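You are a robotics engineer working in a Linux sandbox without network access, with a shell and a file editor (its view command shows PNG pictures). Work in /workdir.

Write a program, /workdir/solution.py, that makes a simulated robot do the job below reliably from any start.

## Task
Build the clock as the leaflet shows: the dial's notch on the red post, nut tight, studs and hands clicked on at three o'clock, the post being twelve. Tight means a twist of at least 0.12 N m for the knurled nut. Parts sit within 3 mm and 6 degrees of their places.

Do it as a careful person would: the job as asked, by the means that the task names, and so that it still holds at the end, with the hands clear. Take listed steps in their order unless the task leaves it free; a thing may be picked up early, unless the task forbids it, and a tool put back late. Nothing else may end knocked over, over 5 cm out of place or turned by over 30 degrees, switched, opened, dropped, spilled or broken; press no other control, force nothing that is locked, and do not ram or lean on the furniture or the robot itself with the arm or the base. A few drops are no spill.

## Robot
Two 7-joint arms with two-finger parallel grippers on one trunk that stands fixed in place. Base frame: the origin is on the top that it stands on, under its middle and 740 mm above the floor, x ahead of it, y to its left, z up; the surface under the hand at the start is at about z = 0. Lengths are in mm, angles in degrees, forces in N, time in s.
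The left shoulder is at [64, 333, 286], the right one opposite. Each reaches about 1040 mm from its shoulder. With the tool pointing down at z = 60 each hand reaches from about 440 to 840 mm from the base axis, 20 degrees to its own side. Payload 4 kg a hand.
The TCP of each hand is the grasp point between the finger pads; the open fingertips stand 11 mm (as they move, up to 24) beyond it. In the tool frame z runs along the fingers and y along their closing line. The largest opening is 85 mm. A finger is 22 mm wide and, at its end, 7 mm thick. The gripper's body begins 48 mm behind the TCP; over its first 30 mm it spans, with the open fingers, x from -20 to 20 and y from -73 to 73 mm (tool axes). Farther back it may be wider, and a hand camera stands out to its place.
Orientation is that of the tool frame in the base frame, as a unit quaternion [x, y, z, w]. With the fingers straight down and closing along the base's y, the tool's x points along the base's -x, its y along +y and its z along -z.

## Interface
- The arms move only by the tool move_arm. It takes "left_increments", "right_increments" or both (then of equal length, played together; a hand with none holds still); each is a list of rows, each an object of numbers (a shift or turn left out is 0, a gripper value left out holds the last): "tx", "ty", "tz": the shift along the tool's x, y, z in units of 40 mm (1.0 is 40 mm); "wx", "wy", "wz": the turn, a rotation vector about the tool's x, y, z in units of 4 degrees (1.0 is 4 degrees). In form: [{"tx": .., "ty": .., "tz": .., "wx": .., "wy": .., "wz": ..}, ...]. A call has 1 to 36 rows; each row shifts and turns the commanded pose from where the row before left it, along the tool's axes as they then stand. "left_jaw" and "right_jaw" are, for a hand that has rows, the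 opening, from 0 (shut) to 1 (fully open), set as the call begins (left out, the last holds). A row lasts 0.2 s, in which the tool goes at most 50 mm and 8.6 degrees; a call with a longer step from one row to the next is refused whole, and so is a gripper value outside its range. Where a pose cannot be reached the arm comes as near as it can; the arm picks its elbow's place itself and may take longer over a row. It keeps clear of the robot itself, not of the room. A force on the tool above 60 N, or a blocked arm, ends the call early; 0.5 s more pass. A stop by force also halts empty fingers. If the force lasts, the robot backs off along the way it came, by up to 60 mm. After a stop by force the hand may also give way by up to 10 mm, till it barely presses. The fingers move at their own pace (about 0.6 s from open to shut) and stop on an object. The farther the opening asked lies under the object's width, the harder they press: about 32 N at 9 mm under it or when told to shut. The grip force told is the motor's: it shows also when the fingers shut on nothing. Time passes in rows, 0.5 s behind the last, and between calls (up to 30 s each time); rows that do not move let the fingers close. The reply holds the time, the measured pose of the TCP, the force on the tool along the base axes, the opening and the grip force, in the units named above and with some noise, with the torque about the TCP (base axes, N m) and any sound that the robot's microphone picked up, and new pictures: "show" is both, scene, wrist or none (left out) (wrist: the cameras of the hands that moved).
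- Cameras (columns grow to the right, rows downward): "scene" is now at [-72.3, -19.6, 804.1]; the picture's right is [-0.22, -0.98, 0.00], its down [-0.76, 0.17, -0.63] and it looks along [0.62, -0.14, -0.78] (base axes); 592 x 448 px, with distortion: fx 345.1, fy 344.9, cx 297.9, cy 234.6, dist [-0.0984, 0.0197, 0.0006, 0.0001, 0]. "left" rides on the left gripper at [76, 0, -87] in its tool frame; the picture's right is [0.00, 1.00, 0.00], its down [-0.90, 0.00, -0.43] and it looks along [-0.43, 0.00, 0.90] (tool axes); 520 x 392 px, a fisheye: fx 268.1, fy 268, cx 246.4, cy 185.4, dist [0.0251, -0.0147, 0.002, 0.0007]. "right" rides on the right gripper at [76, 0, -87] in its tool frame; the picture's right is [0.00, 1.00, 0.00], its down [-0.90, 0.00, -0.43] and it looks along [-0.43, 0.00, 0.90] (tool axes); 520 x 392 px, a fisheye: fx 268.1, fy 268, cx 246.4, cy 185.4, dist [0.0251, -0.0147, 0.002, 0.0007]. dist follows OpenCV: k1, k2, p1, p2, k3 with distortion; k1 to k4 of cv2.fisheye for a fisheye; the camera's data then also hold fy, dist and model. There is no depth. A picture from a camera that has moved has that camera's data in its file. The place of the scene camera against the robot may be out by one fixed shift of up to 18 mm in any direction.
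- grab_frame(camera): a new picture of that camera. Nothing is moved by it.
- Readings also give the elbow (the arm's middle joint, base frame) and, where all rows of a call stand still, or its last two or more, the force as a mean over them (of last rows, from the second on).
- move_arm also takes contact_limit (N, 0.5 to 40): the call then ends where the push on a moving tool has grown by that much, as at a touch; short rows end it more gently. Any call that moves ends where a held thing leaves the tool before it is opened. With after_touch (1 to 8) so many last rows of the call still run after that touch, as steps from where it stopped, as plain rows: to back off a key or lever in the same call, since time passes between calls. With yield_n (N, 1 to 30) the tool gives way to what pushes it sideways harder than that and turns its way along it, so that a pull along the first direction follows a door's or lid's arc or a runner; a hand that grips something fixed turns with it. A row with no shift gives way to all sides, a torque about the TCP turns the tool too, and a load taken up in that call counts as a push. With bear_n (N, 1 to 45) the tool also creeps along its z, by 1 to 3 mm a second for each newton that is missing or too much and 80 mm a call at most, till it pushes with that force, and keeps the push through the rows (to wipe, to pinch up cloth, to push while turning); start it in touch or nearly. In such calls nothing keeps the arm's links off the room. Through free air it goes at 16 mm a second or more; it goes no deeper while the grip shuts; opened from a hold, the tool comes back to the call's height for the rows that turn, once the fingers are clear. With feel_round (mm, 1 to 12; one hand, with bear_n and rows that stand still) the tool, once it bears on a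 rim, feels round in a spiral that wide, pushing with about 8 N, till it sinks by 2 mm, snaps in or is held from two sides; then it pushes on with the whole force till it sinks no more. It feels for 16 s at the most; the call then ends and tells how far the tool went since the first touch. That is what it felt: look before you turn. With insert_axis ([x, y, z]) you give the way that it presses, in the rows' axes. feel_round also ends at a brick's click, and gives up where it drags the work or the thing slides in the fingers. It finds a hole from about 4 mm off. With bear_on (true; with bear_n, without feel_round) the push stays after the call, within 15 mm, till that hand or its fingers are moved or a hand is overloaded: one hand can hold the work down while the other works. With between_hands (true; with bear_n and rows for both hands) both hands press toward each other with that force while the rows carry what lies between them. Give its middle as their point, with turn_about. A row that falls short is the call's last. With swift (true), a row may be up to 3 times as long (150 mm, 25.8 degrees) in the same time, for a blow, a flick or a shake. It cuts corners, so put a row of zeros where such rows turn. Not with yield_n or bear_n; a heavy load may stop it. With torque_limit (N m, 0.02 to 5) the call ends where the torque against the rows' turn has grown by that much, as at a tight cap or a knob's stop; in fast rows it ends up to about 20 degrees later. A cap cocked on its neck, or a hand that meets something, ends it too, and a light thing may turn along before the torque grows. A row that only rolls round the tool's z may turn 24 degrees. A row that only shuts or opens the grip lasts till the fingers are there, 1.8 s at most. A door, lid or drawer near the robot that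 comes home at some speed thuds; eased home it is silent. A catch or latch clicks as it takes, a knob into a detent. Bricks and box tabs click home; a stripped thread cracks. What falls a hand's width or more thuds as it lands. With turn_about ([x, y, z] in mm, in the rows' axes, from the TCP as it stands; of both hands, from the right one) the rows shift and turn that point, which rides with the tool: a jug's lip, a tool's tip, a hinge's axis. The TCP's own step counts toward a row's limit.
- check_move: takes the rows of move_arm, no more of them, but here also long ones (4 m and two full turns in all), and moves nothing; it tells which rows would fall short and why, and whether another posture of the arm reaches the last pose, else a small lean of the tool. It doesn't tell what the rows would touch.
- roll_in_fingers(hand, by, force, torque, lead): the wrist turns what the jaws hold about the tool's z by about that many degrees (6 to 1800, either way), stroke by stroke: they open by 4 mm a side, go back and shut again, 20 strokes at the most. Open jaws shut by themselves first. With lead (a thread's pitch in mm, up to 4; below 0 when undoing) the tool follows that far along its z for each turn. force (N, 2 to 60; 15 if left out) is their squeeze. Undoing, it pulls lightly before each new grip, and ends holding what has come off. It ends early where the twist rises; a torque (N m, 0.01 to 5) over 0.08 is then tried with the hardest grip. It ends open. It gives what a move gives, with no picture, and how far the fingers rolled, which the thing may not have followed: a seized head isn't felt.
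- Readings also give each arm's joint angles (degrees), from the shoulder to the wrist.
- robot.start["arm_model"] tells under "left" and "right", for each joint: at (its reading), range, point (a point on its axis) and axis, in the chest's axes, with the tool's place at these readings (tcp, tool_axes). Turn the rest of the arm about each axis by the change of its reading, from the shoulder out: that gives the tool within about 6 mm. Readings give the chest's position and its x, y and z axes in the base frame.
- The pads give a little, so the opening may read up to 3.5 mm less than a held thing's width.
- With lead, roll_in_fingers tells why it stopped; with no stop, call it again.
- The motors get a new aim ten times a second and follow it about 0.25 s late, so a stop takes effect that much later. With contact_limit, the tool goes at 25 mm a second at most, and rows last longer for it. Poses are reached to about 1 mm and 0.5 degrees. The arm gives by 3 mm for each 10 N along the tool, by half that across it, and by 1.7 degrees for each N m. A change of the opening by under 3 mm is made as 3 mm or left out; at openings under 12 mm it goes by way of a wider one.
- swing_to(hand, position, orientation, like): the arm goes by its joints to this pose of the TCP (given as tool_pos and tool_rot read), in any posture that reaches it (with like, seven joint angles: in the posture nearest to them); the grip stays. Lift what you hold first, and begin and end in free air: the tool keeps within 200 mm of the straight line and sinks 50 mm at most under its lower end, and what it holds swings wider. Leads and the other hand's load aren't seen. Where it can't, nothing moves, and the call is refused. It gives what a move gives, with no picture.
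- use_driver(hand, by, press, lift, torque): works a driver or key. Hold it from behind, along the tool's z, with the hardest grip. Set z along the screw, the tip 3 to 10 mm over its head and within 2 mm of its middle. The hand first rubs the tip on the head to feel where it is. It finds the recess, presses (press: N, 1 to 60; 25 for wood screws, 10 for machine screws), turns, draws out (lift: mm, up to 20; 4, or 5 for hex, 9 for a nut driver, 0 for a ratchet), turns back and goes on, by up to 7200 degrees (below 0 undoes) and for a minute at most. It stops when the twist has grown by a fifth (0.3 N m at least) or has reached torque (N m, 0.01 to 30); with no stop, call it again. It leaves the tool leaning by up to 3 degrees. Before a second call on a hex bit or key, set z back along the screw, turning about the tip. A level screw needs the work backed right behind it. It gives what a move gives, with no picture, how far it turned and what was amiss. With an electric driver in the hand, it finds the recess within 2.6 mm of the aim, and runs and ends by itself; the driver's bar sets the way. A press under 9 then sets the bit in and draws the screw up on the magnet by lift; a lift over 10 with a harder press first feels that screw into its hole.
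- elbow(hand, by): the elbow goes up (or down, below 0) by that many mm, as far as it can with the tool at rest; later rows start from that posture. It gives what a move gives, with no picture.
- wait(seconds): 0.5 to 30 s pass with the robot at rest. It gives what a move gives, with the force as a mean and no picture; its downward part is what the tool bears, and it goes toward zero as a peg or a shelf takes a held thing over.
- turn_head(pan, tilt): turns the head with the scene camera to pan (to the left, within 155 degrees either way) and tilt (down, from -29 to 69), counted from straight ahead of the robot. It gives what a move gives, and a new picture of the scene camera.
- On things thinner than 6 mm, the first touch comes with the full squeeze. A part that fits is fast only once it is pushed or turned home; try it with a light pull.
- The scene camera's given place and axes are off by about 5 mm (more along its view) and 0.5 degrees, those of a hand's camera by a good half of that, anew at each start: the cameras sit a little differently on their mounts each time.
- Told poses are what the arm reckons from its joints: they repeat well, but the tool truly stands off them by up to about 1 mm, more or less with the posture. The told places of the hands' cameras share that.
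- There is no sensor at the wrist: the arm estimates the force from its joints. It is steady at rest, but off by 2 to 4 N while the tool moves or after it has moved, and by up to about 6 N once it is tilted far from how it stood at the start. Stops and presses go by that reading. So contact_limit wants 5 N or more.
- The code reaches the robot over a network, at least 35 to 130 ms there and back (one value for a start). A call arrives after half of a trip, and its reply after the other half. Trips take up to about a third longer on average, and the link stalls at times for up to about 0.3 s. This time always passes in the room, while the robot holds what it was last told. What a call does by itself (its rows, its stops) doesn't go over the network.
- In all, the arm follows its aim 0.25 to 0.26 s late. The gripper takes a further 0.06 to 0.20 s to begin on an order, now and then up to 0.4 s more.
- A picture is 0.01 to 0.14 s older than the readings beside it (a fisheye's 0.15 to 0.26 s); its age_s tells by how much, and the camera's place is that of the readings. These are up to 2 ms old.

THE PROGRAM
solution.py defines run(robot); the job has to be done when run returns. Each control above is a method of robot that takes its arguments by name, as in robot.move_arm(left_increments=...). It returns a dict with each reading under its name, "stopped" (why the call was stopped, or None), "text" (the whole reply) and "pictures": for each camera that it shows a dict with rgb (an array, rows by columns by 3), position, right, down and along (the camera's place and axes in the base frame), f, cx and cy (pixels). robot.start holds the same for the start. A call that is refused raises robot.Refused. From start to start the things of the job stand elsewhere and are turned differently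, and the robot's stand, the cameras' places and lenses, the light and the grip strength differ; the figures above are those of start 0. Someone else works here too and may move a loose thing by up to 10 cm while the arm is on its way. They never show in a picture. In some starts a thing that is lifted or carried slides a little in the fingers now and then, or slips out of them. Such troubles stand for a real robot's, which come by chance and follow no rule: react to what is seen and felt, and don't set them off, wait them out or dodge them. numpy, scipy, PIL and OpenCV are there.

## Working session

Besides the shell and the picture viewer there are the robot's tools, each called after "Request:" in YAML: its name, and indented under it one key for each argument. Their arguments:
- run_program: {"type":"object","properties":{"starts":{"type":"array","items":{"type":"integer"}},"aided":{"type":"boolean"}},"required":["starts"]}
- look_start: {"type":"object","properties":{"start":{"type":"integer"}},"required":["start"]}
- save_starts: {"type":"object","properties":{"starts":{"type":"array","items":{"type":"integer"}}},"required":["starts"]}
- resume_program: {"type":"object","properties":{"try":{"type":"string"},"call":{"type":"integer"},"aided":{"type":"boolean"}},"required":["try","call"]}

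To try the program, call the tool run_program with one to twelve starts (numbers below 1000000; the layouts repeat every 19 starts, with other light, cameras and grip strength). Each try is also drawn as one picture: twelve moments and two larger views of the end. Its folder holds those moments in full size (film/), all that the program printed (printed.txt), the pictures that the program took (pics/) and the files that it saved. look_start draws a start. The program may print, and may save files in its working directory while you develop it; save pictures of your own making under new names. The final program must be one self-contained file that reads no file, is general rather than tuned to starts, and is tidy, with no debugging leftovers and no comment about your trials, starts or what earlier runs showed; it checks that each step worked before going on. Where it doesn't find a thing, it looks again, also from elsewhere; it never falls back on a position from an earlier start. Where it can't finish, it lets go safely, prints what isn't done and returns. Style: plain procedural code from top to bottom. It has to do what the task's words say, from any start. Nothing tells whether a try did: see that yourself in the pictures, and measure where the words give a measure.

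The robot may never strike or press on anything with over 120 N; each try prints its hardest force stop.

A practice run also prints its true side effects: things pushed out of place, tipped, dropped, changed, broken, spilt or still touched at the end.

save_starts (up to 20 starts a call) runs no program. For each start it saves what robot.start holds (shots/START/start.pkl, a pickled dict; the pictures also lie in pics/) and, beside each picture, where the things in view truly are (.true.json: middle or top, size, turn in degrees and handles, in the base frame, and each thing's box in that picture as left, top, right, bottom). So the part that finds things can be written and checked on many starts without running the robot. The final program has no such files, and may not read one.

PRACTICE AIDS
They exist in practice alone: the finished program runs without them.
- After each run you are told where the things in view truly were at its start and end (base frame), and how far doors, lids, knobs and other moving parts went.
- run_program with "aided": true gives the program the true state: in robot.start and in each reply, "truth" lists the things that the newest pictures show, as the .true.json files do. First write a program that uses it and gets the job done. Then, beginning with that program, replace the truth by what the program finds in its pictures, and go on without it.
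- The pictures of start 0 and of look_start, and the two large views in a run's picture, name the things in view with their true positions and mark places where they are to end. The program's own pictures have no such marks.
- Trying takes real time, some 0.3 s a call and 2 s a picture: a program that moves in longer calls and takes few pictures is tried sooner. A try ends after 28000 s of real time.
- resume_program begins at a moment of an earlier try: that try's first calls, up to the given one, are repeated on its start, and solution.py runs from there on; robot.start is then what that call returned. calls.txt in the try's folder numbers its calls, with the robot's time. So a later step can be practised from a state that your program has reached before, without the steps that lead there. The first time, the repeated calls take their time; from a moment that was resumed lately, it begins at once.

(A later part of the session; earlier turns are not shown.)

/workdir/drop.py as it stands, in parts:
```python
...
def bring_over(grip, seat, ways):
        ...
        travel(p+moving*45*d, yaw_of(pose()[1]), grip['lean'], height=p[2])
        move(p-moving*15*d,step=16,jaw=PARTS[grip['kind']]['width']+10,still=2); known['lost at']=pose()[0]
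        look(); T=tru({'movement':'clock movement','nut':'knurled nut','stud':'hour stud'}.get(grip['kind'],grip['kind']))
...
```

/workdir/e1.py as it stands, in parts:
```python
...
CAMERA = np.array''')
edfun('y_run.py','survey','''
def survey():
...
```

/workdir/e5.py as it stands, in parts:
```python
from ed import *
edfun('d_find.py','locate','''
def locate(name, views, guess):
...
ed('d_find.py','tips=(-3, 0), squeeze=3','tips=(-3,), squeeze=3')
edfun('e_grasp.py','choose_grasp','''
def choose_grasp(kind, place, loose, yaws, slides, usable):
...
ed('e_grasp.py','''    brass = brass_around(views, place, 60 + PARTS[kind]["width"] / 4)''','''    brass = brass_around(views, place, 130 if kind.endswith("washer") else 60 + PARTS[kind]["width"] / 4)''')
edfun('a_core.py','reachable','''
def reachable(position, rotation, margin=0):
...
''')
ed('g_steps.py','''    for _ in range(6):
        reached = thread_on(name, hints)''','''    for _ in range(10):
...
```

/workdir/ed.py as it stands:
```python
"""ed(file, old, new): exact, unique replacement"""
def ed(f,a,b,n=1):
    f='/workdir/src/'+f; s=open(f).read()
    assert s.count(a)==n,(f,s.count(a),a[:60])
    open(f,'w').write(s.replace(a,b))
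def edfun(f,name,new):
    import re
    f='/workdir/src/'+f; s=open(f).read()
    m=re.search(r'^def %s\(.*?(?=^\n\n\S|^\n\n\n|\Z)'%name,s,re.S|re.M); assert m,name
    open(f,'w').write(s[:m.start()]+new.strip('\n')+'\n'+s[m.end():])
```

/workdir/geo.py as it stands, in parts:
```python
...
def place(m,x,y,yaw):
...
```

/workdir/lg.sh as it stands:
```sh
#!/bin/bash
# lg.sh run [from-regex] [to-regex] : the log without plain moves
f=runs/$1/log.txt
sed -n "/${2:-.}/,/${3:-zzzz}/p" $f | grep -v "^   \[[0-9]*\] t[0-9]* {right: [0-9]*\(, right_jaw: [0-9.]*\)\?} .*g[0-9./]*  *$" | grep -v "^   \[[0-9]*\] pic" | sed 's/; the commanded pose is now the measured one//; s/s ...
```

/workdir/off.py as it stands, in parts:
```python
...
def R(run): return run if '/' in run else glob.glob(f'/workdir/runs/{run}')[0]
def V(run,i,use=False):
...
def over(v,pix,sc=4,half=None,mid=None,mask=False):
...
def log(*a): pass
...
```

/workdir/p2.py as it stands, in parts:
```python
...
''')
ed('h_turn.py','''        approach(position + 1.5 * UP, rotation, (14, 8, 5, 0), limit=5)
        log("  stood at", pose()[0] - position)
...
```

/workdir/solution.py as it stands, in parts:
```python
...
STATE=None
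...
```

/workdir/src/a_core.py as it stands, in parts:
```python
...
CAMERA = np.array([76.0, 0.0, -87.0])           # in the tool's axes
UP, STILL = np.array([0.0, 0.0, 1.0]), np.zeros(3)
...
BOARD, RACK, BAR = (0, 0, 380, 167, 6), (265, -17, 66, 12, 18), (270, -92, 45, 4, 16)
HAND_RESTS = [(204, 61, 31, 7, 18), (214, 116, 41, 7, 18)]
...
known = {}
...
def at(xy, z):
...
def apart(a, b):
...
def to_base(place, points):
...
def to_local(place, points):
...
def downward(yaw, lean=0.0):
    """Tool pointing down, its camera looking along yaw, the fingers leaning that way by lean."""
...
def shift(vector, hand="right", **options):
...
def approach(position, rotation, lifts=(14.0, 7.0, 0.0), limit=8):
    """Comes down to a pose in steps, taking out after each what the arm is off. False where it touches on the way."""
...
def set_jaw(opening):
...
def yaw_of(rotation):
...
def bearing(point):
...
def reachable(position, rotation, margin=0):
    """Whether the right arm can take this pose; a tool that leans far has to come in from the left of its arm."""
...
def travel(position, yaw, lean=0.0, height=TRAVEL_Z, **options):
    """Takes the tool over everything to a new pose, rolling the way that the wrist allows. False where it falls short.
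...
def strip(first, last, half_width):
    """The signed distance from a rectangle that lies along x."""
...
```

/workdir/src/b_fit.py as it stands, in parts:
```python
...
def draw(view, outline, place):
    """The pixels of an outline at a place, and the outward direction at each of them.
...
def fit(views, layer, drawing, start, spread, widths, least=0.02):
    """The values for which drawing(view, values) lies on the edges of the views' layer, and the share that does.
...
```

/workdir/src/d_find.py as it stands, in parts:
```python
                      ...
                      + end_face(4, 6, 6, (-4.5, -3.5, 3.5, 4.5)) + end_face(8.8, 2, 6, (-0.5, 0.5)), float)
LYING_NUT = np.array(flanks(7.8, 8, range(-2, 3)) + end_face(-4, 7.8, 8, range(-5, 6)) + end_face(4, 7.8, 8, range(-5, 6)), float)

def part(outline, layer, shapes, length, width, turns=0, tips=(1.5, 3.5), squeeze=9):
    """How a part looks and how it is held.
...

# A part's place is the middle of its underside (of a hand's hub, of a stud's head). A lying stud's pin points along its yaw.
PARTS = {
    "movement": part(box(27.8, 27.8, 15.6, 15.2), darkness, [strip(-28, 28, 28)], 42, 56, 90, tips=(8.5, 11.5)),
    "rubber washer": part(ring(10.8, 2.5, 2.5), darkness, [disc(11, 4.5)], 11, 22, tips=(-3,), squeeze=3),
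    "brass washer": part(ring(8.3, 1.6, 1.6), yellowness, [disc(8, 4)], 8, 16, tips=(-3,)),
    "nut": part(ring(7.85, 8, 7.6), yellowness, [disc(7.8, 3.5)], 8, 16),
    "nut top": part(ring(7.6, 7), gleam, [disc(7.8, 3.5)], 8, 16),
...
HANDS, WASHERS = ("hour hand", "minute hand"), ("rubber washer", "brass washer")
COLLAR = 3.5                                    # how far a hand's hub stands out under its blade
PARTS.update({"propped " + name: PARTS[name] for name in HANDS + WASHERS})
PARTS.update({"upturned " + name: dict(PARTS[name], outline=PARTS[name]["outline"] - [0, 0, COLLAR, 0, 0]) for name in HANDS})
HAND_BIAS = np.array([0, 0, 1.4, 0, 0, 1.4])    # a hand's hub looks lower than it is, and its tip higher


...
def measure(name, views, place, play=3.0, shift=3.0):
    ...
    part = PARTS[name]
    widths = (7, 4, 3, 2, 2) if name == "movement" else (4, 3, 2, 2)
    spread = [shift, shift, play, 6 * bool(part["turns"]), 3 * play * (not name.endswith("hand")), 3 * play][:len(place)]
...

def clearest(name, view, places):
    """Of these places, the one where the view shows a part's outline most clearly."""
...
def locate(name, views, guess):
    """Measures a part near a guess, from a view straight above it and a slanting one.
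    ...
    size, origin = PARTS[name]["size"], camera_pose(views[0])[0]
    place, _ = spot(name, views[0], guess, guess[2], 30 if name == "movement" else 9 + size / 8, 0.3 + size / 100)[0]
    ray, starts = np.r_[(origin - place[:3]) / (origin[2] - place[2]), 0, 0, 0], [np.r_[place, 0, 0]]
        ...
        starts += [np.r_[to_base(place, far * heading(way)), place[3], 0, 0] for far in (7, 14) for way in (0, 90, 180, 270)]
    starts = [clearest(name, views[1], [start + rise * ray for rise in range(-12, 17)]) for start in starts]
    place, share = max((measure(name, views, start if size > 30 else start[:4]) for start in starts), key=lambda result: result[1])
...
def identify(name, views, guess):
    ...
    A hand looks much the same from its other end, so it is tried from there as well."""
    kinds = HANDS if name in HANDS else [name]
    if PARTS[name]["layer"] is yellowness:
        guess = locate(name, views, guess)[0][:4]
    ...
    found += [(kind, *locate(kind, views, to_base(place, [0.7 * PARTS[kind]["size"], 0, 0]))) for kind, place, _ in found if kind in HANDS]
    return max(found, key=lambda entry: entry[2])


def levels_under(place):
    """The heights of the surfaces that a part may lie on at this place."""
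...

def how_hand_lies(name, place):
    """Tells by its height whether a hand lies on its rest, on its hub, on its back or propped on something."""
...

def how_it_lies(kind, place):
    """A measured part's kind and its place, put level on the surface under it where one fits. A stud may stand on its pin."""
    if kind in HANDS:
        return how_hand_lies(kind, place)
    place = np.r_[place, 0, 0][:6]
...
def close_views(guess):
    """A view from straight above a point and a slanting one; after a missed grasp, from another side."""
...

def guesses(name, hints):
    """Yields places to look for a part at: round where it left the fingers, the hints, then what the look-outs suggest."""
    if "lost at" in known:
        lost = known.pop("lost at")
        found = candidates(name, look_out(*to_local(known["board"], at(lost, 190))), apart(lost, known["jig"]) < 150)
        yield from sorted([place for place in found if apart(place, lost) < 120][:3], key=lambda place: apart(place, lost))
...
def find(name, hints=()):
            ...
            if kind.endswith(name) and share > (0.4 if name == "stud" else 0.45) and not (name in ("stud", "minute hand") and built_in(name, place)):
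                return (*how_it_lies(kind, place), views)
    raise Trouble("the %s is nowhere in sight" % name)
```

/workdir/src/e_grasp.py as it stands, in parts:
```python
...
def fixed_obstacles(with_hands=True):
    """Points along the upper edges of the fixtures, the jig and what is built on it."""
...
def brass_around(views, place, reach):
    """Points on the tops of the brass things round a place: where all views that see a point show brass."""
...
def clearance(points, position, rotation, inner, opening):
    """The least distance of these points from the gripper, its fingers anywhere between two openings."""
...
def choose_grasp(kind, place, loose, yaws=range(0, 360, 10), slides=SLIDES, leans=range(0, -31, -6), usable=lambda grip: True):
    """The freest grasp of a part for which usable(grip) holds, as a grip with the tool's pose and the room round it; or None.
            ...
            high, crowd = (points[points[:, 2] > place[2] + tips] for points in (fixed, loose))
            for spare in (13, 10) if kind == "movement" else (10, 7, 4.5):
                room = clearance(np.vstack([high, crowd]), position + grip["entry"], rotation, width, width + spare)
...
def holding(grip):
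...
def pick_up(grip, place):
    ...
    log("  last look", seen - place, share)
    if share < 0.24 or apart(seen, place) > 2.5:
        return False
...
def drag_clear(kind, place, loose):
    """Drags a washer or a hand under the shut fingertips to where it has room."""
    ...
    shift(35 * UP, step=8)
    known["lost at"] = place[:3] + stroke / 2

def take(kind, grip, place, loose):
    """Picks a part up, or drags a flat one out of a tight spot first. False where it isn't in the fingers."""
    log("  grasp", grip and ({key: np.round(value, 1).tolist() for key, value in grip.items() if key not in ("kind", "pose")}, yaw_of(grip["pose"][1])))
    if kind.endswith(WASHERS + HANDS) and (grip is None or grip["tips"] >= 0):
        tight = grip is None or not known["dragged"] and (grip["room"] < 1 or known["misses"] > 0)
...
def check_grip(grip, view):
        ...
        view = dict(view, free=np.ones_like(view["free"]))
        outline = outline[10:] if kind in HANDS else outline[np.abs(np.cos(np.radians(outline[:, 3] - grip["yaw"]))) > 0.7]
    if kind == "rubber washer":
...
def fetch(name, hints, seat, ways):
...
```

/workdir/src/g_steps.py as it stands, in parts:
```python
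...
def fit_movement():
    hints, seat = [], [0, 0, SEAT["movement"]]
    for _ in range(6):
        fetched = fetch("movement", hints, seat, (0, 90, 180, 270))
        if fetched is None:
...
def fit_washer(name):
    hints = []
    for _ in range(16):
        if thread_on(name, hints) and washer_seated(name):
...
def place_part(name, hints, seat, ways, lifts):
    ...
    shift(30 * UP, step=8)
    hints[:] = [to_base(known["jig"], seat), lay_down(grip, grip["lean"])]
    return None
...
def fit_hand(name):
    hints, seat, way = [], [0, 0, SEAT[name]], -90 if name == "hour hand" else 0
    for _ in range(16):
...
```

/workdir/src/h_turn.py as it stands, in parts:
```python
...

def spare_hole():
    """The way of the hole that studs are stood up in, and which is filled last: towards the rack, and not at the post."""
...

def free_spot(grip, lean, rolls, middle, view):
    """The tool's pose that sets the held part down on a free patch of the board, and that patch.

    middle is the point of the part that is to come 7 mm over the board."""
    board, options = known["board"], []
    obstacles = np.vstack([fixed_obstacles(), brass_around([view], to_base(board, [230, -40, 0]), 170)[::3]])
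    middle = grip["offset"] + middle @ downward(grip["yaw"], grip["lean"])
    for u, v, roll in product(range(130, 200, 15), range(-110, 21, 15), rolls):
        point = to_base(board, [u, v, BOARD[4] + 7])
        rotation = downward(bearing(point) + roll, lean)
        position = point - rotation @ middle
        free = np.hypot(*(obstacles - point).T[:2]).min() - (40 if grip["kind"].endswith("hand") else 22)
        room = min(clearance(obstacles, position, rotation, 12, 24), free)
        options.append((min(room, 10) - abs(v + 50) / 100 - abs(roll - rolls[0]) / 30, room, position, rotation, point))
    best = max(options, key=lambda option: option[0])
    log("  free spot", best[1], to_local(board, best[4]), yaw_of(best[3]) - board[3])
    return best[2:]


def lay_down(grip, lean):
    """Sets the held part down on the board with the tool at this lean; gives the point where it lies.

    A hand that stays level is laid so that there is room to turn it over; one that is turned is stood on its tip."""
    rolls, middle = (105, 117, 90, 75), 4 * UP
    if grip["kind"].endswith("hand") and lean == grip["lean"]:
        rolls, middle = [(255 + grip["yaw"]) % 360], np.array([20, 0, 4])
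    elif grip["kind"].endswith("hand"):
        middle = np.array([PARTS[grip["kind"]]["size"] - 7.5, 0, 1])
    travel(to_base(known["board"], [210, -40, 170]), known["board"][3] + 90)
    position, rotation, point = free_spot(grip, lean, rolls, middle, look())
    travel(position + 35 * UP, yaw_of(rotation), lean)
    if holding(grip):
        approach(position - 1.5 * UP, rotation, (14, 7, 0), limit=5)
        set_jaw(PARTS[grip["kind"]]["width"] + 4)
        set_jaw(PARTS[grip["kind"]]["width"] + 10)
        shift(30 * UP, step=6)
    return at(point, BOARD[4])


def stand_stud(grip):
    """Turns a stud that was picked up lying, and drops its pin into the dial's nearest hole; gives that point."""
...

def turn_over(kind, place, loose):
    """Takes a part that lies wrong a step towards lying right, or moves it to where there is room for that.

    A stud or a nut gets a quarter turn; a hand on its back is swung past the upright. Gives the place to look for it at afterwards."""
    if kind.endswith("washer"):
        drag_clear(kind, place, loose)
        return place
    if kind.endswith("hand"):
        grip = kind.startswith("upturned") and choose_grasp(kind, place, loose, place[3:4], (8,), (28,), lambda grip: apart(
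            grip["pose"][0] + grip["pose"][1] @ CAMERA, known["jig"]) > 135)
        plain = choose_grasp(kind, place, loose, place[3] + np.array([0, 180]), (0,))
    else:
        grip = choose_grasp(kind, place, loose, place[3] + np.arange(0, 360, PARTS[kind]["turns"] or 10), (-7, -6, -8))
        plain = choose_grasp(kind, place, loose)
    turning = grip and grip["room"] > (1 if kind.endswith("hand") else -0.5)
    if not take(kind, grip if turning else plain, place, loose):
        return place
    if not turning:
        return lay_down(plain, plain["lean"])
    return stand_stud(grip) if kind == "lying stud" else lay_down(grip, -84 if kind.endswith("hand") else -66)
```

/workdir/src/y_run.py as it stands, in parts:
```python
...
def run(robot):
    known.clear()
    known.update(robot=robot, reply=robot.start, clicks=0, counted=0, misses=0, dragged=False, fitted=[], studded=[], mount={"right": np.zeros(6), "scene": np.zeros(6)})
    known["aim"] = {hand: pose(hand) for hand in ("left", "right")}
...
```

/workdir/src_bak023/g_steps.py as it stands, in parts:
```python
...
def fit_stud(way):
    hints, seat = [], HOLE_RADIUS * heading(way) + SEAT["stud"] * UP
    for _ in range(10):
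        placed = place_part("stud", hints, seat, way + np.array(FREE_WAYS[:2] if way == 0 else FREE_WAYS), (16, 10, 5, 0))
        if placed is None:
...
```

```bash
cd /workdir; python - <<'E'
from ed import *
ed('d_find.py','''LYING_NUT = ''','''UPTURNED_MOVEMENT = np.array([[x, side * 27.8, np.interp(x, [-24.5, -12.6, 24.5], [42, 52.6, 10.6]), side * 90,
                               np.interp(x, [-24.5, -12.6, 12.6, 24.5], [0, 24, 24, 0])] for side in (1, -1) for x in range(-20, 21, 4)]
                             + [[x, y, z, 180 * (x < 0), 0] for x, z in ((24.5, 10.6), (-24.5, 42)) for y in range(-24, 25, 4)])
LYING_NUT = ''')
ed('d_find.py','''    "rubber washer": part(''','''    "upturned movement": part(UPTURNED_MOVEMENT, darkness, [strip(-24, 24, 28)], 42, 56, 360, tips=(11.5,)),
    "rubber washer": part(''')
ed('d_find.py','''A lying stud's pin points along its yaw.
''','''A lying stud's pin points along its yaw.
# An upturned movement leans on its shaft and slopes down along its yaw.
''')
ed('d_find.py','''HAND_BIAS = np.array([0, 0, 1.4, 0, 0, 1.4])    # a hand's hub looks lower than it is, and its tip higher
''','')
ed('d_find.py','(7, 4, 3, 2, 2) if name == "movement"','(7, 4, 3, 2, 2) if name.endswith("movement")')
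ed('d_find.py','30 if name == "movement" else','30 if name.endswith("movement") else')
ed('d_find.py','''    starts = [clearest(name, views[1], [start + rise''','''    if name == "upturned movement":
        starts += [np.r_[place[:3], place[3] + way, 0, 0] for way in (90, 180, 270)]
    starts = [clearest(name, views[1], [start + rise''')
ed('d_find.py','''    kinds = HANDS if name in HANDS else [name]
''','''    kinds = HANDS if name in HANDS else [name] + ["upturned movement"] * (name == "movement")
''')
ed('d_find.py','''    return max(found, key=lambda entry: entry[2])
''','''    return max(found, key=lambda entry: entry[2] * (entry[0] != "movement" or np.hypot(*entry[1][4:]) < 38))
''')
edfun('d_find.py','how_hand_lies','''
def how_hand_lies(name, place, views):
    """Tells whether a hand lies on its rest, on its hub, on its back or propped on something.

    On its back, its blade is level with the foot of its hub instead of the top."""
    def drawing(view, values):
        outline = PARTS[name]["outline"].copy()
        outline[:HUB_POINTS, 4] += COLLAR
        outline[HUB_POINTS:, 2] -= values[6]
        return draw(view, outline, values[:6])

    values, _ = fit(views, darkness, drawing, np.r_[place, COLLAR / 2], [3, 3, 3, 6, 0, 9, 5], (3, 2, 2))
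    z, pitch = values[2] + 1, values[5] + 1
    level = min(levels_under(place), key=lambda level: abs(level - z))
    flat = np.r_[place[:2], level, place[3], 0, 0]
    log("  lies", z, pitch, values[6])
    if abs(z - level) > 3.5 or not -3.5 < pitch < 8:
        return "propped " + name, place + [0, 0, 1.4, 0, 0, 1]
    if values[6] > COLLAR / 3:
        return "upturned " + name, flat
    return name, flat if level == HAND_RESTS[0][4] else flat + [0, 0, 0.4, 0, 0, pitch]
''')
ed('d_find.py','def how_it_lies(kind, place):','def how_it_lies(kind, place, views):')
ed('d_find.py','return how_hand_lies(kind, place)','return how_hand_lies(kind, place, views)')
ed('d_find.py','how_it_lies(kind, place), views','how_it_lies(kind, place, views), views')
ed('d_find.py','''COLLAR = 3.5                                    # how far a hand's hub stands out under its blade
''','''COLLAR = 3.5                                    # how far a hand's hub stands out under its blade
HUB_POINTS = 10                                 # the first rows of a hand's outline, which lie on its hub
''')
ed('e_grasp.py','outline[10:]','outline[HUB_POINTS:]')
ed('e_grasp.py','(13, 10) if kind == "movement"','(13, 10) if kind.endswith("movement")')
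# per-part state
ed('d_find.py','''def guesses(name, hints):''','''def next_part():
    """Forgets how the last part went; gives an empty list for hints at where the next one lies."""
    known.update(misses=0, dragged=False, lost=None)
    return []


def guesses(name, hints):''')
ed('d_find.py','''    if "lost at" in known:
        lost = known.pop("lost at")
''','''    lost, known["lost"] = known["lost"], None
    if lost is not None:
''')
ed('a_core.py','known["lost at"]','known["lost"]')
ed('e_grasp.py','known["lost at"]','known["lost"]')
ed('g_steps.py','hints, seat = [], ','hints, seat = next_part(), ',2)
ed('g_steps.py','    hints = []\n','    hints = next_part()\n',2)
ed('g_steps.py','hints, seat, way = [], ','hints, seat, way = next_part(), ')
ed('y_run.py','misses=0, dragged=False, ','')
ed('e_grasp.py','''    if kind.endswith(WASHERS + HANDS) and (grip is None or grip["tips"] >= 0):''','''    on_shaft = "movement" in known["fitted"] and apart(place, known["jig"]) < 4
    if kind.endswith(WASHERS + HANDS) and not on_shaft and (grip is None or grip["tips"] >= 0):''')
E
sed -i "s/known\['lost at'\]/known['lost']/" drop.py
python - <<'E'
from off import *
import re
for n in [int(x) for x in re.findall(r'pic (\d+) right \[.close_views.*\n  found movement',open(R('048_start110')+'/log.txt').read())][:5]:
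    views=[V('048_start110',n-1,True),V('048_start110',n,True)]
    g=np.r_[views[1]['tool'][0][:2],10,0]
    print(n,g,[(k,*locate(k,views,g)) for k in ('movement','upturned movement')])
    if n>20 and apart(g,(620,-205))<25: keep=views,locate('upturned movement',views,g)[0]
views,p=keep
cv2.imwrite('v/a.png',np.hstack([over(v,draw(v,UPTURNED_MOVEMENT,p)[0],sc=2.5,half=110) for v in views]))
E
```

```text
10 [ 598.3 -150.4   10.     0. ] [('movement', array([ 599.17, -150.67,    5.65,   25.52,   -0.14,   -0.71]), 1.0), ('upturned movement', array([ 595.75, -152.93,    8.97,  205.14,   -1.65,   -3.31]), 0.5208333333333334)]
16 [ 509.4 -352.2   10.     0. ] [('movement', array([ 517.16, -332.3 ,   25.86,   43.66,  -32.99,   -0.03]), 0.3), ('upturned movement', array([ 500.07, -333.91,    7.66,  493.78,   -0.95,  -13.75]), 0.3229166666666667)]
18 [ 618.4 -204.6   10.     0. ] [('movement', array([ 619.77, -203.58,   22.65,   61.87,    0.39,  -36.48]), 0.3557692307692308), ('upturned movement', array([ 615.8 , -210.16,    4.48,  242.33,   -1.25,    2.08]), 0.6666666666666666)]
23 [ 778.  -414.1   10.     0. ] [('movement', array([ 760.06, -409.37,   26.31,    5.5 ,    0.62,   -1.22]), 0.11538461538461539), ('upturned movement', array([ 757.71, -416.74,   -2.18,   98.71,    0.1 ,    4.51]), 0.125)]
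27 [ 604.9 -198.6   10.     0. ] [('movement', array([ 618.23, -206.6 ,   24.62,   61.67,    1.21,  -48.15]), 0.6730769230769231), ('upturned movement', array([ 615.88, -210.04,    4.7 ,  242.28,   -1.11,    2.08]), 0.7604166666666666)]
```

View /workdir/v/a.png

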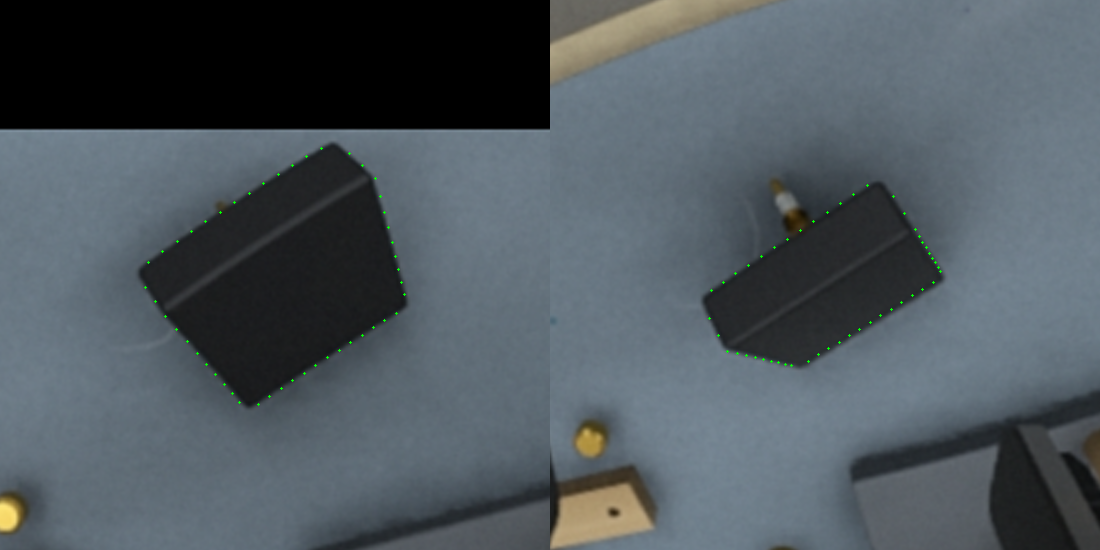

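```bash
cd /workdir; python - <<'E'
from ed import *
edfun('h_turn.py','free_spot','''
def free_spot(grip, lean, rolls, middle, view):
    """The tool's pose that sets the held part down on a free patch of the board, and that patch.

    middle is the point of the part that is to come 7 mm over the board."""
    board, width, options = known["board"], PARTS[grip["kind"]]["width"], []
    obstacles = np.vstack([fixed_obstacles(), brass_around([view], to_base(board, [230, -40, 0]), 170)[::3]])
    middle = grip["offset"] + middle @ downward(grip["yaw"], grip["lean"])
    for u, v, roll in product(range(130, 200, 15), range(-110, 21, 15), rolls):
        point = to_base(board, [u, v, BOARD[4] + 7])
        rotation = downward(bearing(point) + roll, lean)
        position = point - rotation @ middle
        free = np.hypot(*(obstacles - point).T[:2]).min() - (40 if grip["kind"].endswith(SWUNG) else 22)
        room = min(clearance(obstacles, position, rotation, width, width + 12), free)
        merit = min(room, 10) - abs(v + 50) / 100 - abs(roll - rolls[0]) / 30 + 100 * reachable(position, rotation)
        options.append((merit, position, rotation, point))
    best = max(options, key=lambda option: option[0])
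    log("  free spot", best[0], to_local(board, best[3]), yaw_of(best[2]) - bearing(best[3]))
    return best[1:]
''')
edfun('h_turn.py','lay_down','''
def lay_down(grip, lean):
    """Sets the held part down on the board with the tool at this lean; gives the point where it lies.

    A hand or a movement that stays level is laid so that there is room to swing it over; one that is swung lands on its far end."""
    kind, rolls, middle = grip["kind"], (105, 117, 90, 75), 4 * UP
    if kind.endswith(SWUNG) and lean == grip["lean"]:
        rolls, middle = [(255 + grip["yaw"]) % 360], np.array([20 * kind.endswith("hand"), 0, 4])
    elif kind.endswith(SWUNG):
        middle = np.array([PARTS[kind]["size"] - 7.5, 0, 1] if kind.endswith("hand") else [19, 0, 9])
    travel(to_base(known["board"], [210, -40, 170]), known["board"][3] + 90)
    position, rotation, point = free_spot(grip, lean, rolls, middle, look())
    travel(position + 35 * UP, yaw_of(rotation), lean)
    if holding(grip):
        approach(position - 1.5 * UP, rotation, (14, 7, 0), limit=5)
        set_jaw(PARTS[kind]["width"] + 4)
        set_jaw(PARTS[kind]["width"] + 10)
        shift(30 * UP, step=6)
    return at(point, BOARD[4])
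''')
edfun('h_turn.py','turn_over','''
def turn_over(kind, place, loose):
    """Takes a part that lies wrong a step towards lying right, or moves it to where there is room for that.

    A stud or a nut gets a quarter turn; a hand or a movement on its back is swung past the upright.
    Gives the place to look for it at afterwards."""
    def camera_clear(grip):
        return apart(grip["pose"][0] + grip["pose"][1] @ CAMERA, known["jig"]) > 135

    if kind.endswith("washer"):
        drag_clear(kind, place, loose)
        return place
    first_lean, last_lean = (28, -84) if kind.endswith("hand") else (40, -66)
    if kind.endswith(SWUNG):
        grip = kind.startswith("upturned") and choose_grasp(kind, place, loose, place[3:4], (8,), (first_lean,), camera_clear)
        plain = choose_grasp(kind, place, loose, place[3] + np.array([0, 180]), (0,))
    else:
        grip = choose_grasp(kind, place, loose, place[3] + np.arange(0, 360, PARTS[kind]["turns"] or 10), (-7, -6, -8))
        plain = choose_grasp(kind, place, loose)
    turning = grip and grip["room"] > (1 if kind.endswith(SWUNG) else -0.5)
    if not take(kind, grip if turning else plain, place, loose):
        return place
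    if not turning:
        return lay_down(plain, plain["lean"])
    return stand_stud(grip) if kind == "lying stud" else lay_down(grip, last_lean)
''')
ed('h_turn.py','''def spare_hole():''','''SWUNG = ("hand", "movement")                    # the parts that take more than a quarter turn to be righted


def spare_hole():''')
ed('g_steps.py','''    for _ in range(6):
        fetched = fetch("movement"''','''    for _ in range(10):
        fetched = fetch("movement"''')
E
cat > x4.py <<'E'
def run(robot):
    begin(robot,STATE)
    import traceback
    try:
        for name, step in STEPS[:1]:
            if name in known['fitted']: continue
            step(); known["fitted"].append(name); mark(name.replace(' ','_'))
        print('all done')
    except Trouble as trouble:
        print("Stopped:", trouble, known['fitted'])
    except Exception:
        print(traceback.format_exc()[-900:])
    withdraw()
E
python build.py x4.py 048_start110 13
```

```text
resume at call 35
```

Request:
resume_program:
  try: "048_start110"
  call: 35
  aided: true

```text
start 110: the program ran to its end; ended at 346 s after 208 calls; force stops 0; side effects: none; picture: runs/049_start110/film.png
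truly, at the start (base frame, mm): clock jig middle [550.0, -377.0, 38.0], turned 44.0 degrees; clock movement middle [600.0, -150.0, 30.0], turned 116.0 degrees; rubber washer middle [522.0, -108.0, 17.0], turned 135.0 degrees; poured dial middle [773.0, -521.0, 39.0], turned 100.0 degrees; brass washer middle [486.0, -72.0, 17.0], turned 135.0 degrees; knurled nut middle [491.0, -259.0, 10.0], turned 66.0 degrees; hour stud middle [520.0, -166.0, 13.0], turned -153.0 degrees; hour stud middle [474.0, -121.0, 13.0], turned 58.0 degrees; hour stud middle [439.0, -167.0, 13.0], turned 31.0 degrees; hour stud middle [460.0, -59.0, 13.0], turned 149.0 degrees; hour hand middle [442.0, -244.0, 21.0], turned 135.0 degrees; minute hand middle [396.0, -277.0, 21.0], turned 45.0 degrees; leaflet middle [382.0, -505.0, 133.0], turned 132.0 degrees; clock work board middle [629.0, -346.0, 18.0], turned 135.0 degrees
truly, at the end (base frame, mm): clock jig middle [550.0, -377.0, 38.0], turned 44.0 degrees; clock movement middle [564.0, -198.0, 23.0], turned 88.0 degrees; rubber washer middle [522.0, -108.0, 17.0], turned 135.0 degrees; poured dial middle [773.0, -521.0, 39.0], turned 100.0 degrees; brass washer middle [486.0, -72.0, 17.0], turned 135.0 degrees; knurled nut middle [491.0, -259.0, 10.0], turned 66.0 degrees; hour stud middle [520.0, -166.0, 13.0], turned -153.0 degrees; hour stud middle [474.0, -121.0, 13.0], turned 58.0 degrees; hour stud middle [439.0, -167.0, 13.0], turned 31.0 degrees; hour stud middle [460.0, -59.0, 13.0], turned 149.0 degrees; hour hand middle [442.0, -244.0, 21.0], turned 135.0 degrees; minute hand middle [396.0, -277.0, 21.0], turned 45.0 degrees; clock work board middle [629.0, -346.0, 18.0], turned 135.0 degrees; leaflet middle [382.0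, -505.0, 133.0], turned 132.0 degrees
Stopped: the movement doesn't sit in the jig []
```

```bash
cd /workdir; W=175 ./lg.sh 049_start110 | grep -v candidates | head -36; grep -o "pic [0-9]*:\|clock movement [^;]*" runs/049_start110/truth.txt | paste -s | sed 's/pic /\npic /g' | sed -n '2,16p'
```

```text
  found upturned movement [ 499.87 -334.52    8.62  493.64    0.44  -13.  ] 0.3229166666666667
  found upturned movement [ 615.87 -210.55    4.24  242.35   -0.8     1.8 ] 0.7604166666666666
  grasp ({'lean': 0, 'yaw': 0.0, 'offset': [0.0, 0.0, 31.2], 'tips': 11.5, 'entry': [-0.0, -0.0, 0.0], 'squeeze': 9, 'room': 50.0, 'opening': 69}, np.float64(-117.647193568310
  last look [ 1.01 -1.23  0.    0.37  0.    0.  ] 0.7333333333333333
   [49] t77 {right: 3, cl: 6} p[616.2, -211.6, 44.0] e[-0.3 -0.2 -0.2] F[-0.2, -1.2, 1.2] g68.7/0.1  
   [50] t78 {right: 3, cl: 6} p[616.9, -211.1, 36.7] e[ 0.3  0.1 -0.6] F[-0.3, -0.8, 0.5] g68.7/0.1  
  free spot 110.0 [145. -50.  13.] -105.00000000000001
   [57] t88 {right: 3, cl: 5} p[561.7, -208.7, 45.4] e[-0.  -0.  -0.4] F[0.2, -0.3, 0.3] g56.0/27.9  
   [58] t89 {right: 3, cl: 5} p[561.9, -208.3, 38.2] e[-0.1  0.3 -0.5] F[-0.6, -0.6, 0.6] g56.0/27.6  
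  found upturned movement [ 560.69 -207.31    4.15  268.57   -1.01    1.93] 0.7916666666666666
  grasp ({'lean': 0, 'yaw': 0.0, 'offset': [0.0, 0.0, 31.2], 'tips': 11.5, 'entry': [-0.0, -0.0, 0.0], 'squeeze': 9, 'room': 11.3, 'opening': 69}, np.float64(-91.4326625513748
  last look [ 1.76 -1.36  0.    0.05  0.    0.  ] 0.7555555555555555
   [69] t104 {right: 3, cl: 6} p[562.1, -208.7, 44.3] e[ 0.7 -0.2  0.6] F[1.1, -0.5, -0.7] g68.7/0.1  
   [70] t105 {right: 3, cl: 6} p[561.6, -207.9, 37.1] e[0.5 0.2 0.5] F[0.1, -0.9, -0.1] g68.7/0.0  
  free spot 110.0 [145. -50.  13.] -105.00000000000001
   [77] t116 {right: 3, cl: 5} p[562.1, -208.6, 45.3] e[-0.5 -0.1 -0.2] F[0.0, -0.2, 0.4] g56.0/33.4  
   [78] t117 {right: 3, cl: 5} p[562.4, -208.8, 38.2] e[-0.2 -0.3 -0.5] F[-0.2, 0.0, 0.6] g56.0/33.1  
  found upturned movement [ 561.03 -208.13    5.01  269.24   -1.58    2.36] 0.6770833333333334
  grasp ({'lean': 0, 'yaw': 0.0, 'offset': [0.0, 0.0, 31.2], 'tips': 11.5, 'entry': [-0.0, -0.0, 0.0], 'squeeze': 9, 'room': 11.4, 'opening': 69}, np.float64(-90.7581958225282
  last look [ 1.99 -0.86  0.    0.24  0.    0.  ] 0.717391304347826
   [89] t131 {right: 3, cl: 6} p[561.8, -208.6, 44.5] e[ 0.   0.4 -0.1] F[0.7, -0.2, 0.9] g69.3/0.1  
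   [90] t132 {right: 3, cl: 6} p[562.2, -208.7, 37.3] e[ 0.3  0.3 -0.2] F[0.7, 0.2, 0.3] g69.3/0.1  
  free spot 110.0 [145. -50.  13.] -105.00000000000001
   [97] t143 {right: 3, cl: 5} p[562.4, -209.1, 45.1] e[ 0.7 -0.4 -0.4] F[0.3, 0.2, 0.9] g56.0/33.6  
   [98] t144 {right: 3, cl: 5} p[562.7, -208.9, 43.9] e[ 1.1 -0.3  5.1] F[-0.2, -0.3, 1.6] g56.0/34.1 STOP3: the force on the tool changed by as much as was asked; the command
  found upturned movement [ 560.53 -207.1     4.75  268.22   -1.35    2.22] 0.7083333333333334
  grasp ({'lean': 0, 'yaw': 0.0, 'offset': [0.0, 0.0, 31.2], 'tips': 11.5, 'entry': [-0.0, -0.0, 0.0], 'squeeze': 9, 'room': 11.3, 'opening': 69}, np.float64(-91.784977688313)
  last look [ 1.85 -1.5   0.    0.2   0.    0.  ] 0.6304347826086957
   [109] t159 {right: 3, cl: 6} p[561.7, -207.3, 44.5] e[0.3 0.6 0.4] F[0.1, -0.6, 0.8] g68.7/0.1  
   [110] t160 {right: 3, cl: 6} p[562.1, -207.8, 37.1] e[0.9 0.4 0.1] F[0.7, -0.1, 0.4] g68.7/0.1  
  free spot 110.0 [145. -50.  13.] -105.00000000000001
   [117] t171 {right: 4, cl: 5} p[562.0, -208.7, 45.2] e[-0.2  0.5  0.2] F[0.4, 0.5, 0.7] g56.0/33.6  
   [118] t172 {right: 3, cl: 5} p[562.2, -208.6, 38.3] e[-0.1  0.6  0.1] F[0.2, 0.2, 0.7] g56.0/33.0  
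  found upturned movement [ 561.15 -208.32    4.7   268.56   -1.08    1.86] 0.7291666666666666
  grasp ({'lean': 0, 'yaw': 0.0, 'offset': [0.0, 0.0, 31.2], 'tips': 11.5, 'entry': [-0.0, -0.0, 0.0], 'squeeze': 9, 'room': 11.8, 'opening': 69}, np.float64(-91.4395363119276
  last look [ 1.55 -0.56  0.    0.26  0.    0.  ] 0.6808510638297872
pic 14:	clock movement [622.0, -200.0, 23.0] y62.0 t131	
pic 15:	clock movement [622.0, -200.0, 23.0] y62.0 t131	
pic 16:	clock movement [622.0, -200.0, 23.0] y62.0 t131	
pic 17:	clock movement [622.0, -200.0, 23.0] y62.0 t131	
pic 18:	clock movement [622.0, -200.0, 23.0] y62.0 t131	
pic 19:	clock movement [622.0, -200.0, 23.0] y62.0 t131	
pic 20:	clock movement [518.0, -160.0, 155.0] y45.0 t131	
pic 21:	clock movement [562.0, -195.0, 23.0] y88.0 t131	
pic 22:	clock movement [562.0, -195.0, 23.0] y88.0 t131	
pic 23:	clock movement [562.0, -195.0, 23.0] y88.0 t131	
pic 24:	clock movement [518.0, -160.0, 156.0] y45.0 t131	
pic 25:	clock movement [563.0, -196.0, 23.0] y89.0 t131	
pic 26:	clock movement [563.0, -196.0, 23.0] y89.0 t131	
pic 27:	clock movement [563.0, -196.0, 23.0] y89.0 t131	
pic 28:	clock movement [517.0, -160.0, 150.0] y44.0 t138	
```

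```bash
cd /workdir; python - <<'E'
from ed import *
ed('h_turn.py','''    first_lean, last_lean = (28, -84) if kind.endswith("hand") else (40, -66)
''','''    first_lean, last_lean = (28, -84) if kind.endswith("hand") else (36, -70) if kind.endswith("movement") else (0, -66)
''')
ed('e_grasp.py','apart(seen, place) > 2.5:','apart(seen, place) > max(2.5, part["width"] / 14):')
E
python build.py x4.py 048_start110 13
```

```text
resume at call 35
```

Request:
resume_program:
  try: "048_start110"
  call: 35
  aided: true

```text
start 110: the program ran to its end; ended at 136 s after 50 calls; force stops 0; side effects: none; picture: runs/050_start110/film.png
truly, at the start (base frame, mm): clock jig middle [550.0, -377.0, 38.0], turned 44.0 degrees; clock movement middle [600.0, -150.0, 30.0], turned 116.0 degrees; rubber washer middle [522.0, -108.0, 17.0], turned 135.0 degrees; poured dial middle [773.0, -521.0, 39.0], turned 100.0 degrees; brass washer middle [486.0, -72.0, 17.0], turned 135.0 degrees; knurled nut middle [491.0, -259.0, 10.0], turned 66.0 degrees; hour stud middle [520.0, -166.0, 13.0], turned -153.0 degrees; hour stud middle [474.0, -121.0, 13.0], turned 58.0 degrees; hour stud middle [439.0, -167.0, 13.0], turned 31.0 degrees; hour stud middle [460.0, -59.0, 13.0], turned 149.0 degrees; hour hand middle [442.0, -244.0, 21.0], turned 135.0 degrees; minute hand middle [396.0, -277.0, 21.0], turned 45.0 degrees; leaflet middle [382.0, -505.0, 133.0], turned 132.0 degrees; clock work board middle [629.0, -346.0, 18.0], turned 135.0 degrees
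truly, at the end (base frame, mm): clock jig middle [550.0, -377.0, 38.0], turned 44.0 degrees; clock movement middle [554.0, -380.0, 60.0], turned -136.0 degrees; rubber washer middle [522.0, -108.0, 17.0], turned 135.0 degrees; poured dial middle [773.0, -521.0, 39.0], turned 100.0 degrees; brass washer middle [486.0, -72.0, 17.0], turned 135.0 degrees; knurled nut middle [491.0, -259.0, 10.0], turned 66.0 degrees; hour stud middle [520.0, -166.0, 13.0], turned -153.0 degrees; hour stud middle [474.0, -121.0, 13.0], turned 58.0 degrees; hour stud middle [439.0, -167.0, 13.0], turned 31.0 degrees; hour stud middle [460.0, -58.0, 13.0], turned 149.0 degrees; hour hand middle [442.0, -244.0, 21.0], turned 135.0 degrees; minute hand middle [396.0, -277.0, 21.0], turned 45.0 degrees; clock work board middle [629.0, -346.0, 18.0], turned 135.0 degrees; leaflet middle [382.0, -505.0, 133.0], turned 132.0 degrees
all done
```

```bash
cd /workdir; cat drop.py > x3.py; cat >> x3.py <<'E'
LAST=8
PLAN={}
_survey=survey
def survey():
    for k,hows,p in (('movement',['low','mid','high'],.4),('rubber washer',['low','mid','high'],.4),('brass washer',['low','mid','high','dial'],.4),('nut',['low','mid','high','dial'],.5),('stud',['mid','dial','high'],.4),('hour hand',['high','mid','dial'],.6),('minute hand',['high','mid','dial'],.6)):
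        if RNG.rand()<p: DROPS[k]=[hows[RNG.randint(len(hows))]]
    print('PLAN',DROPS)
    _survey()
E
python build.py x3.py
```

```text
(no output)
```

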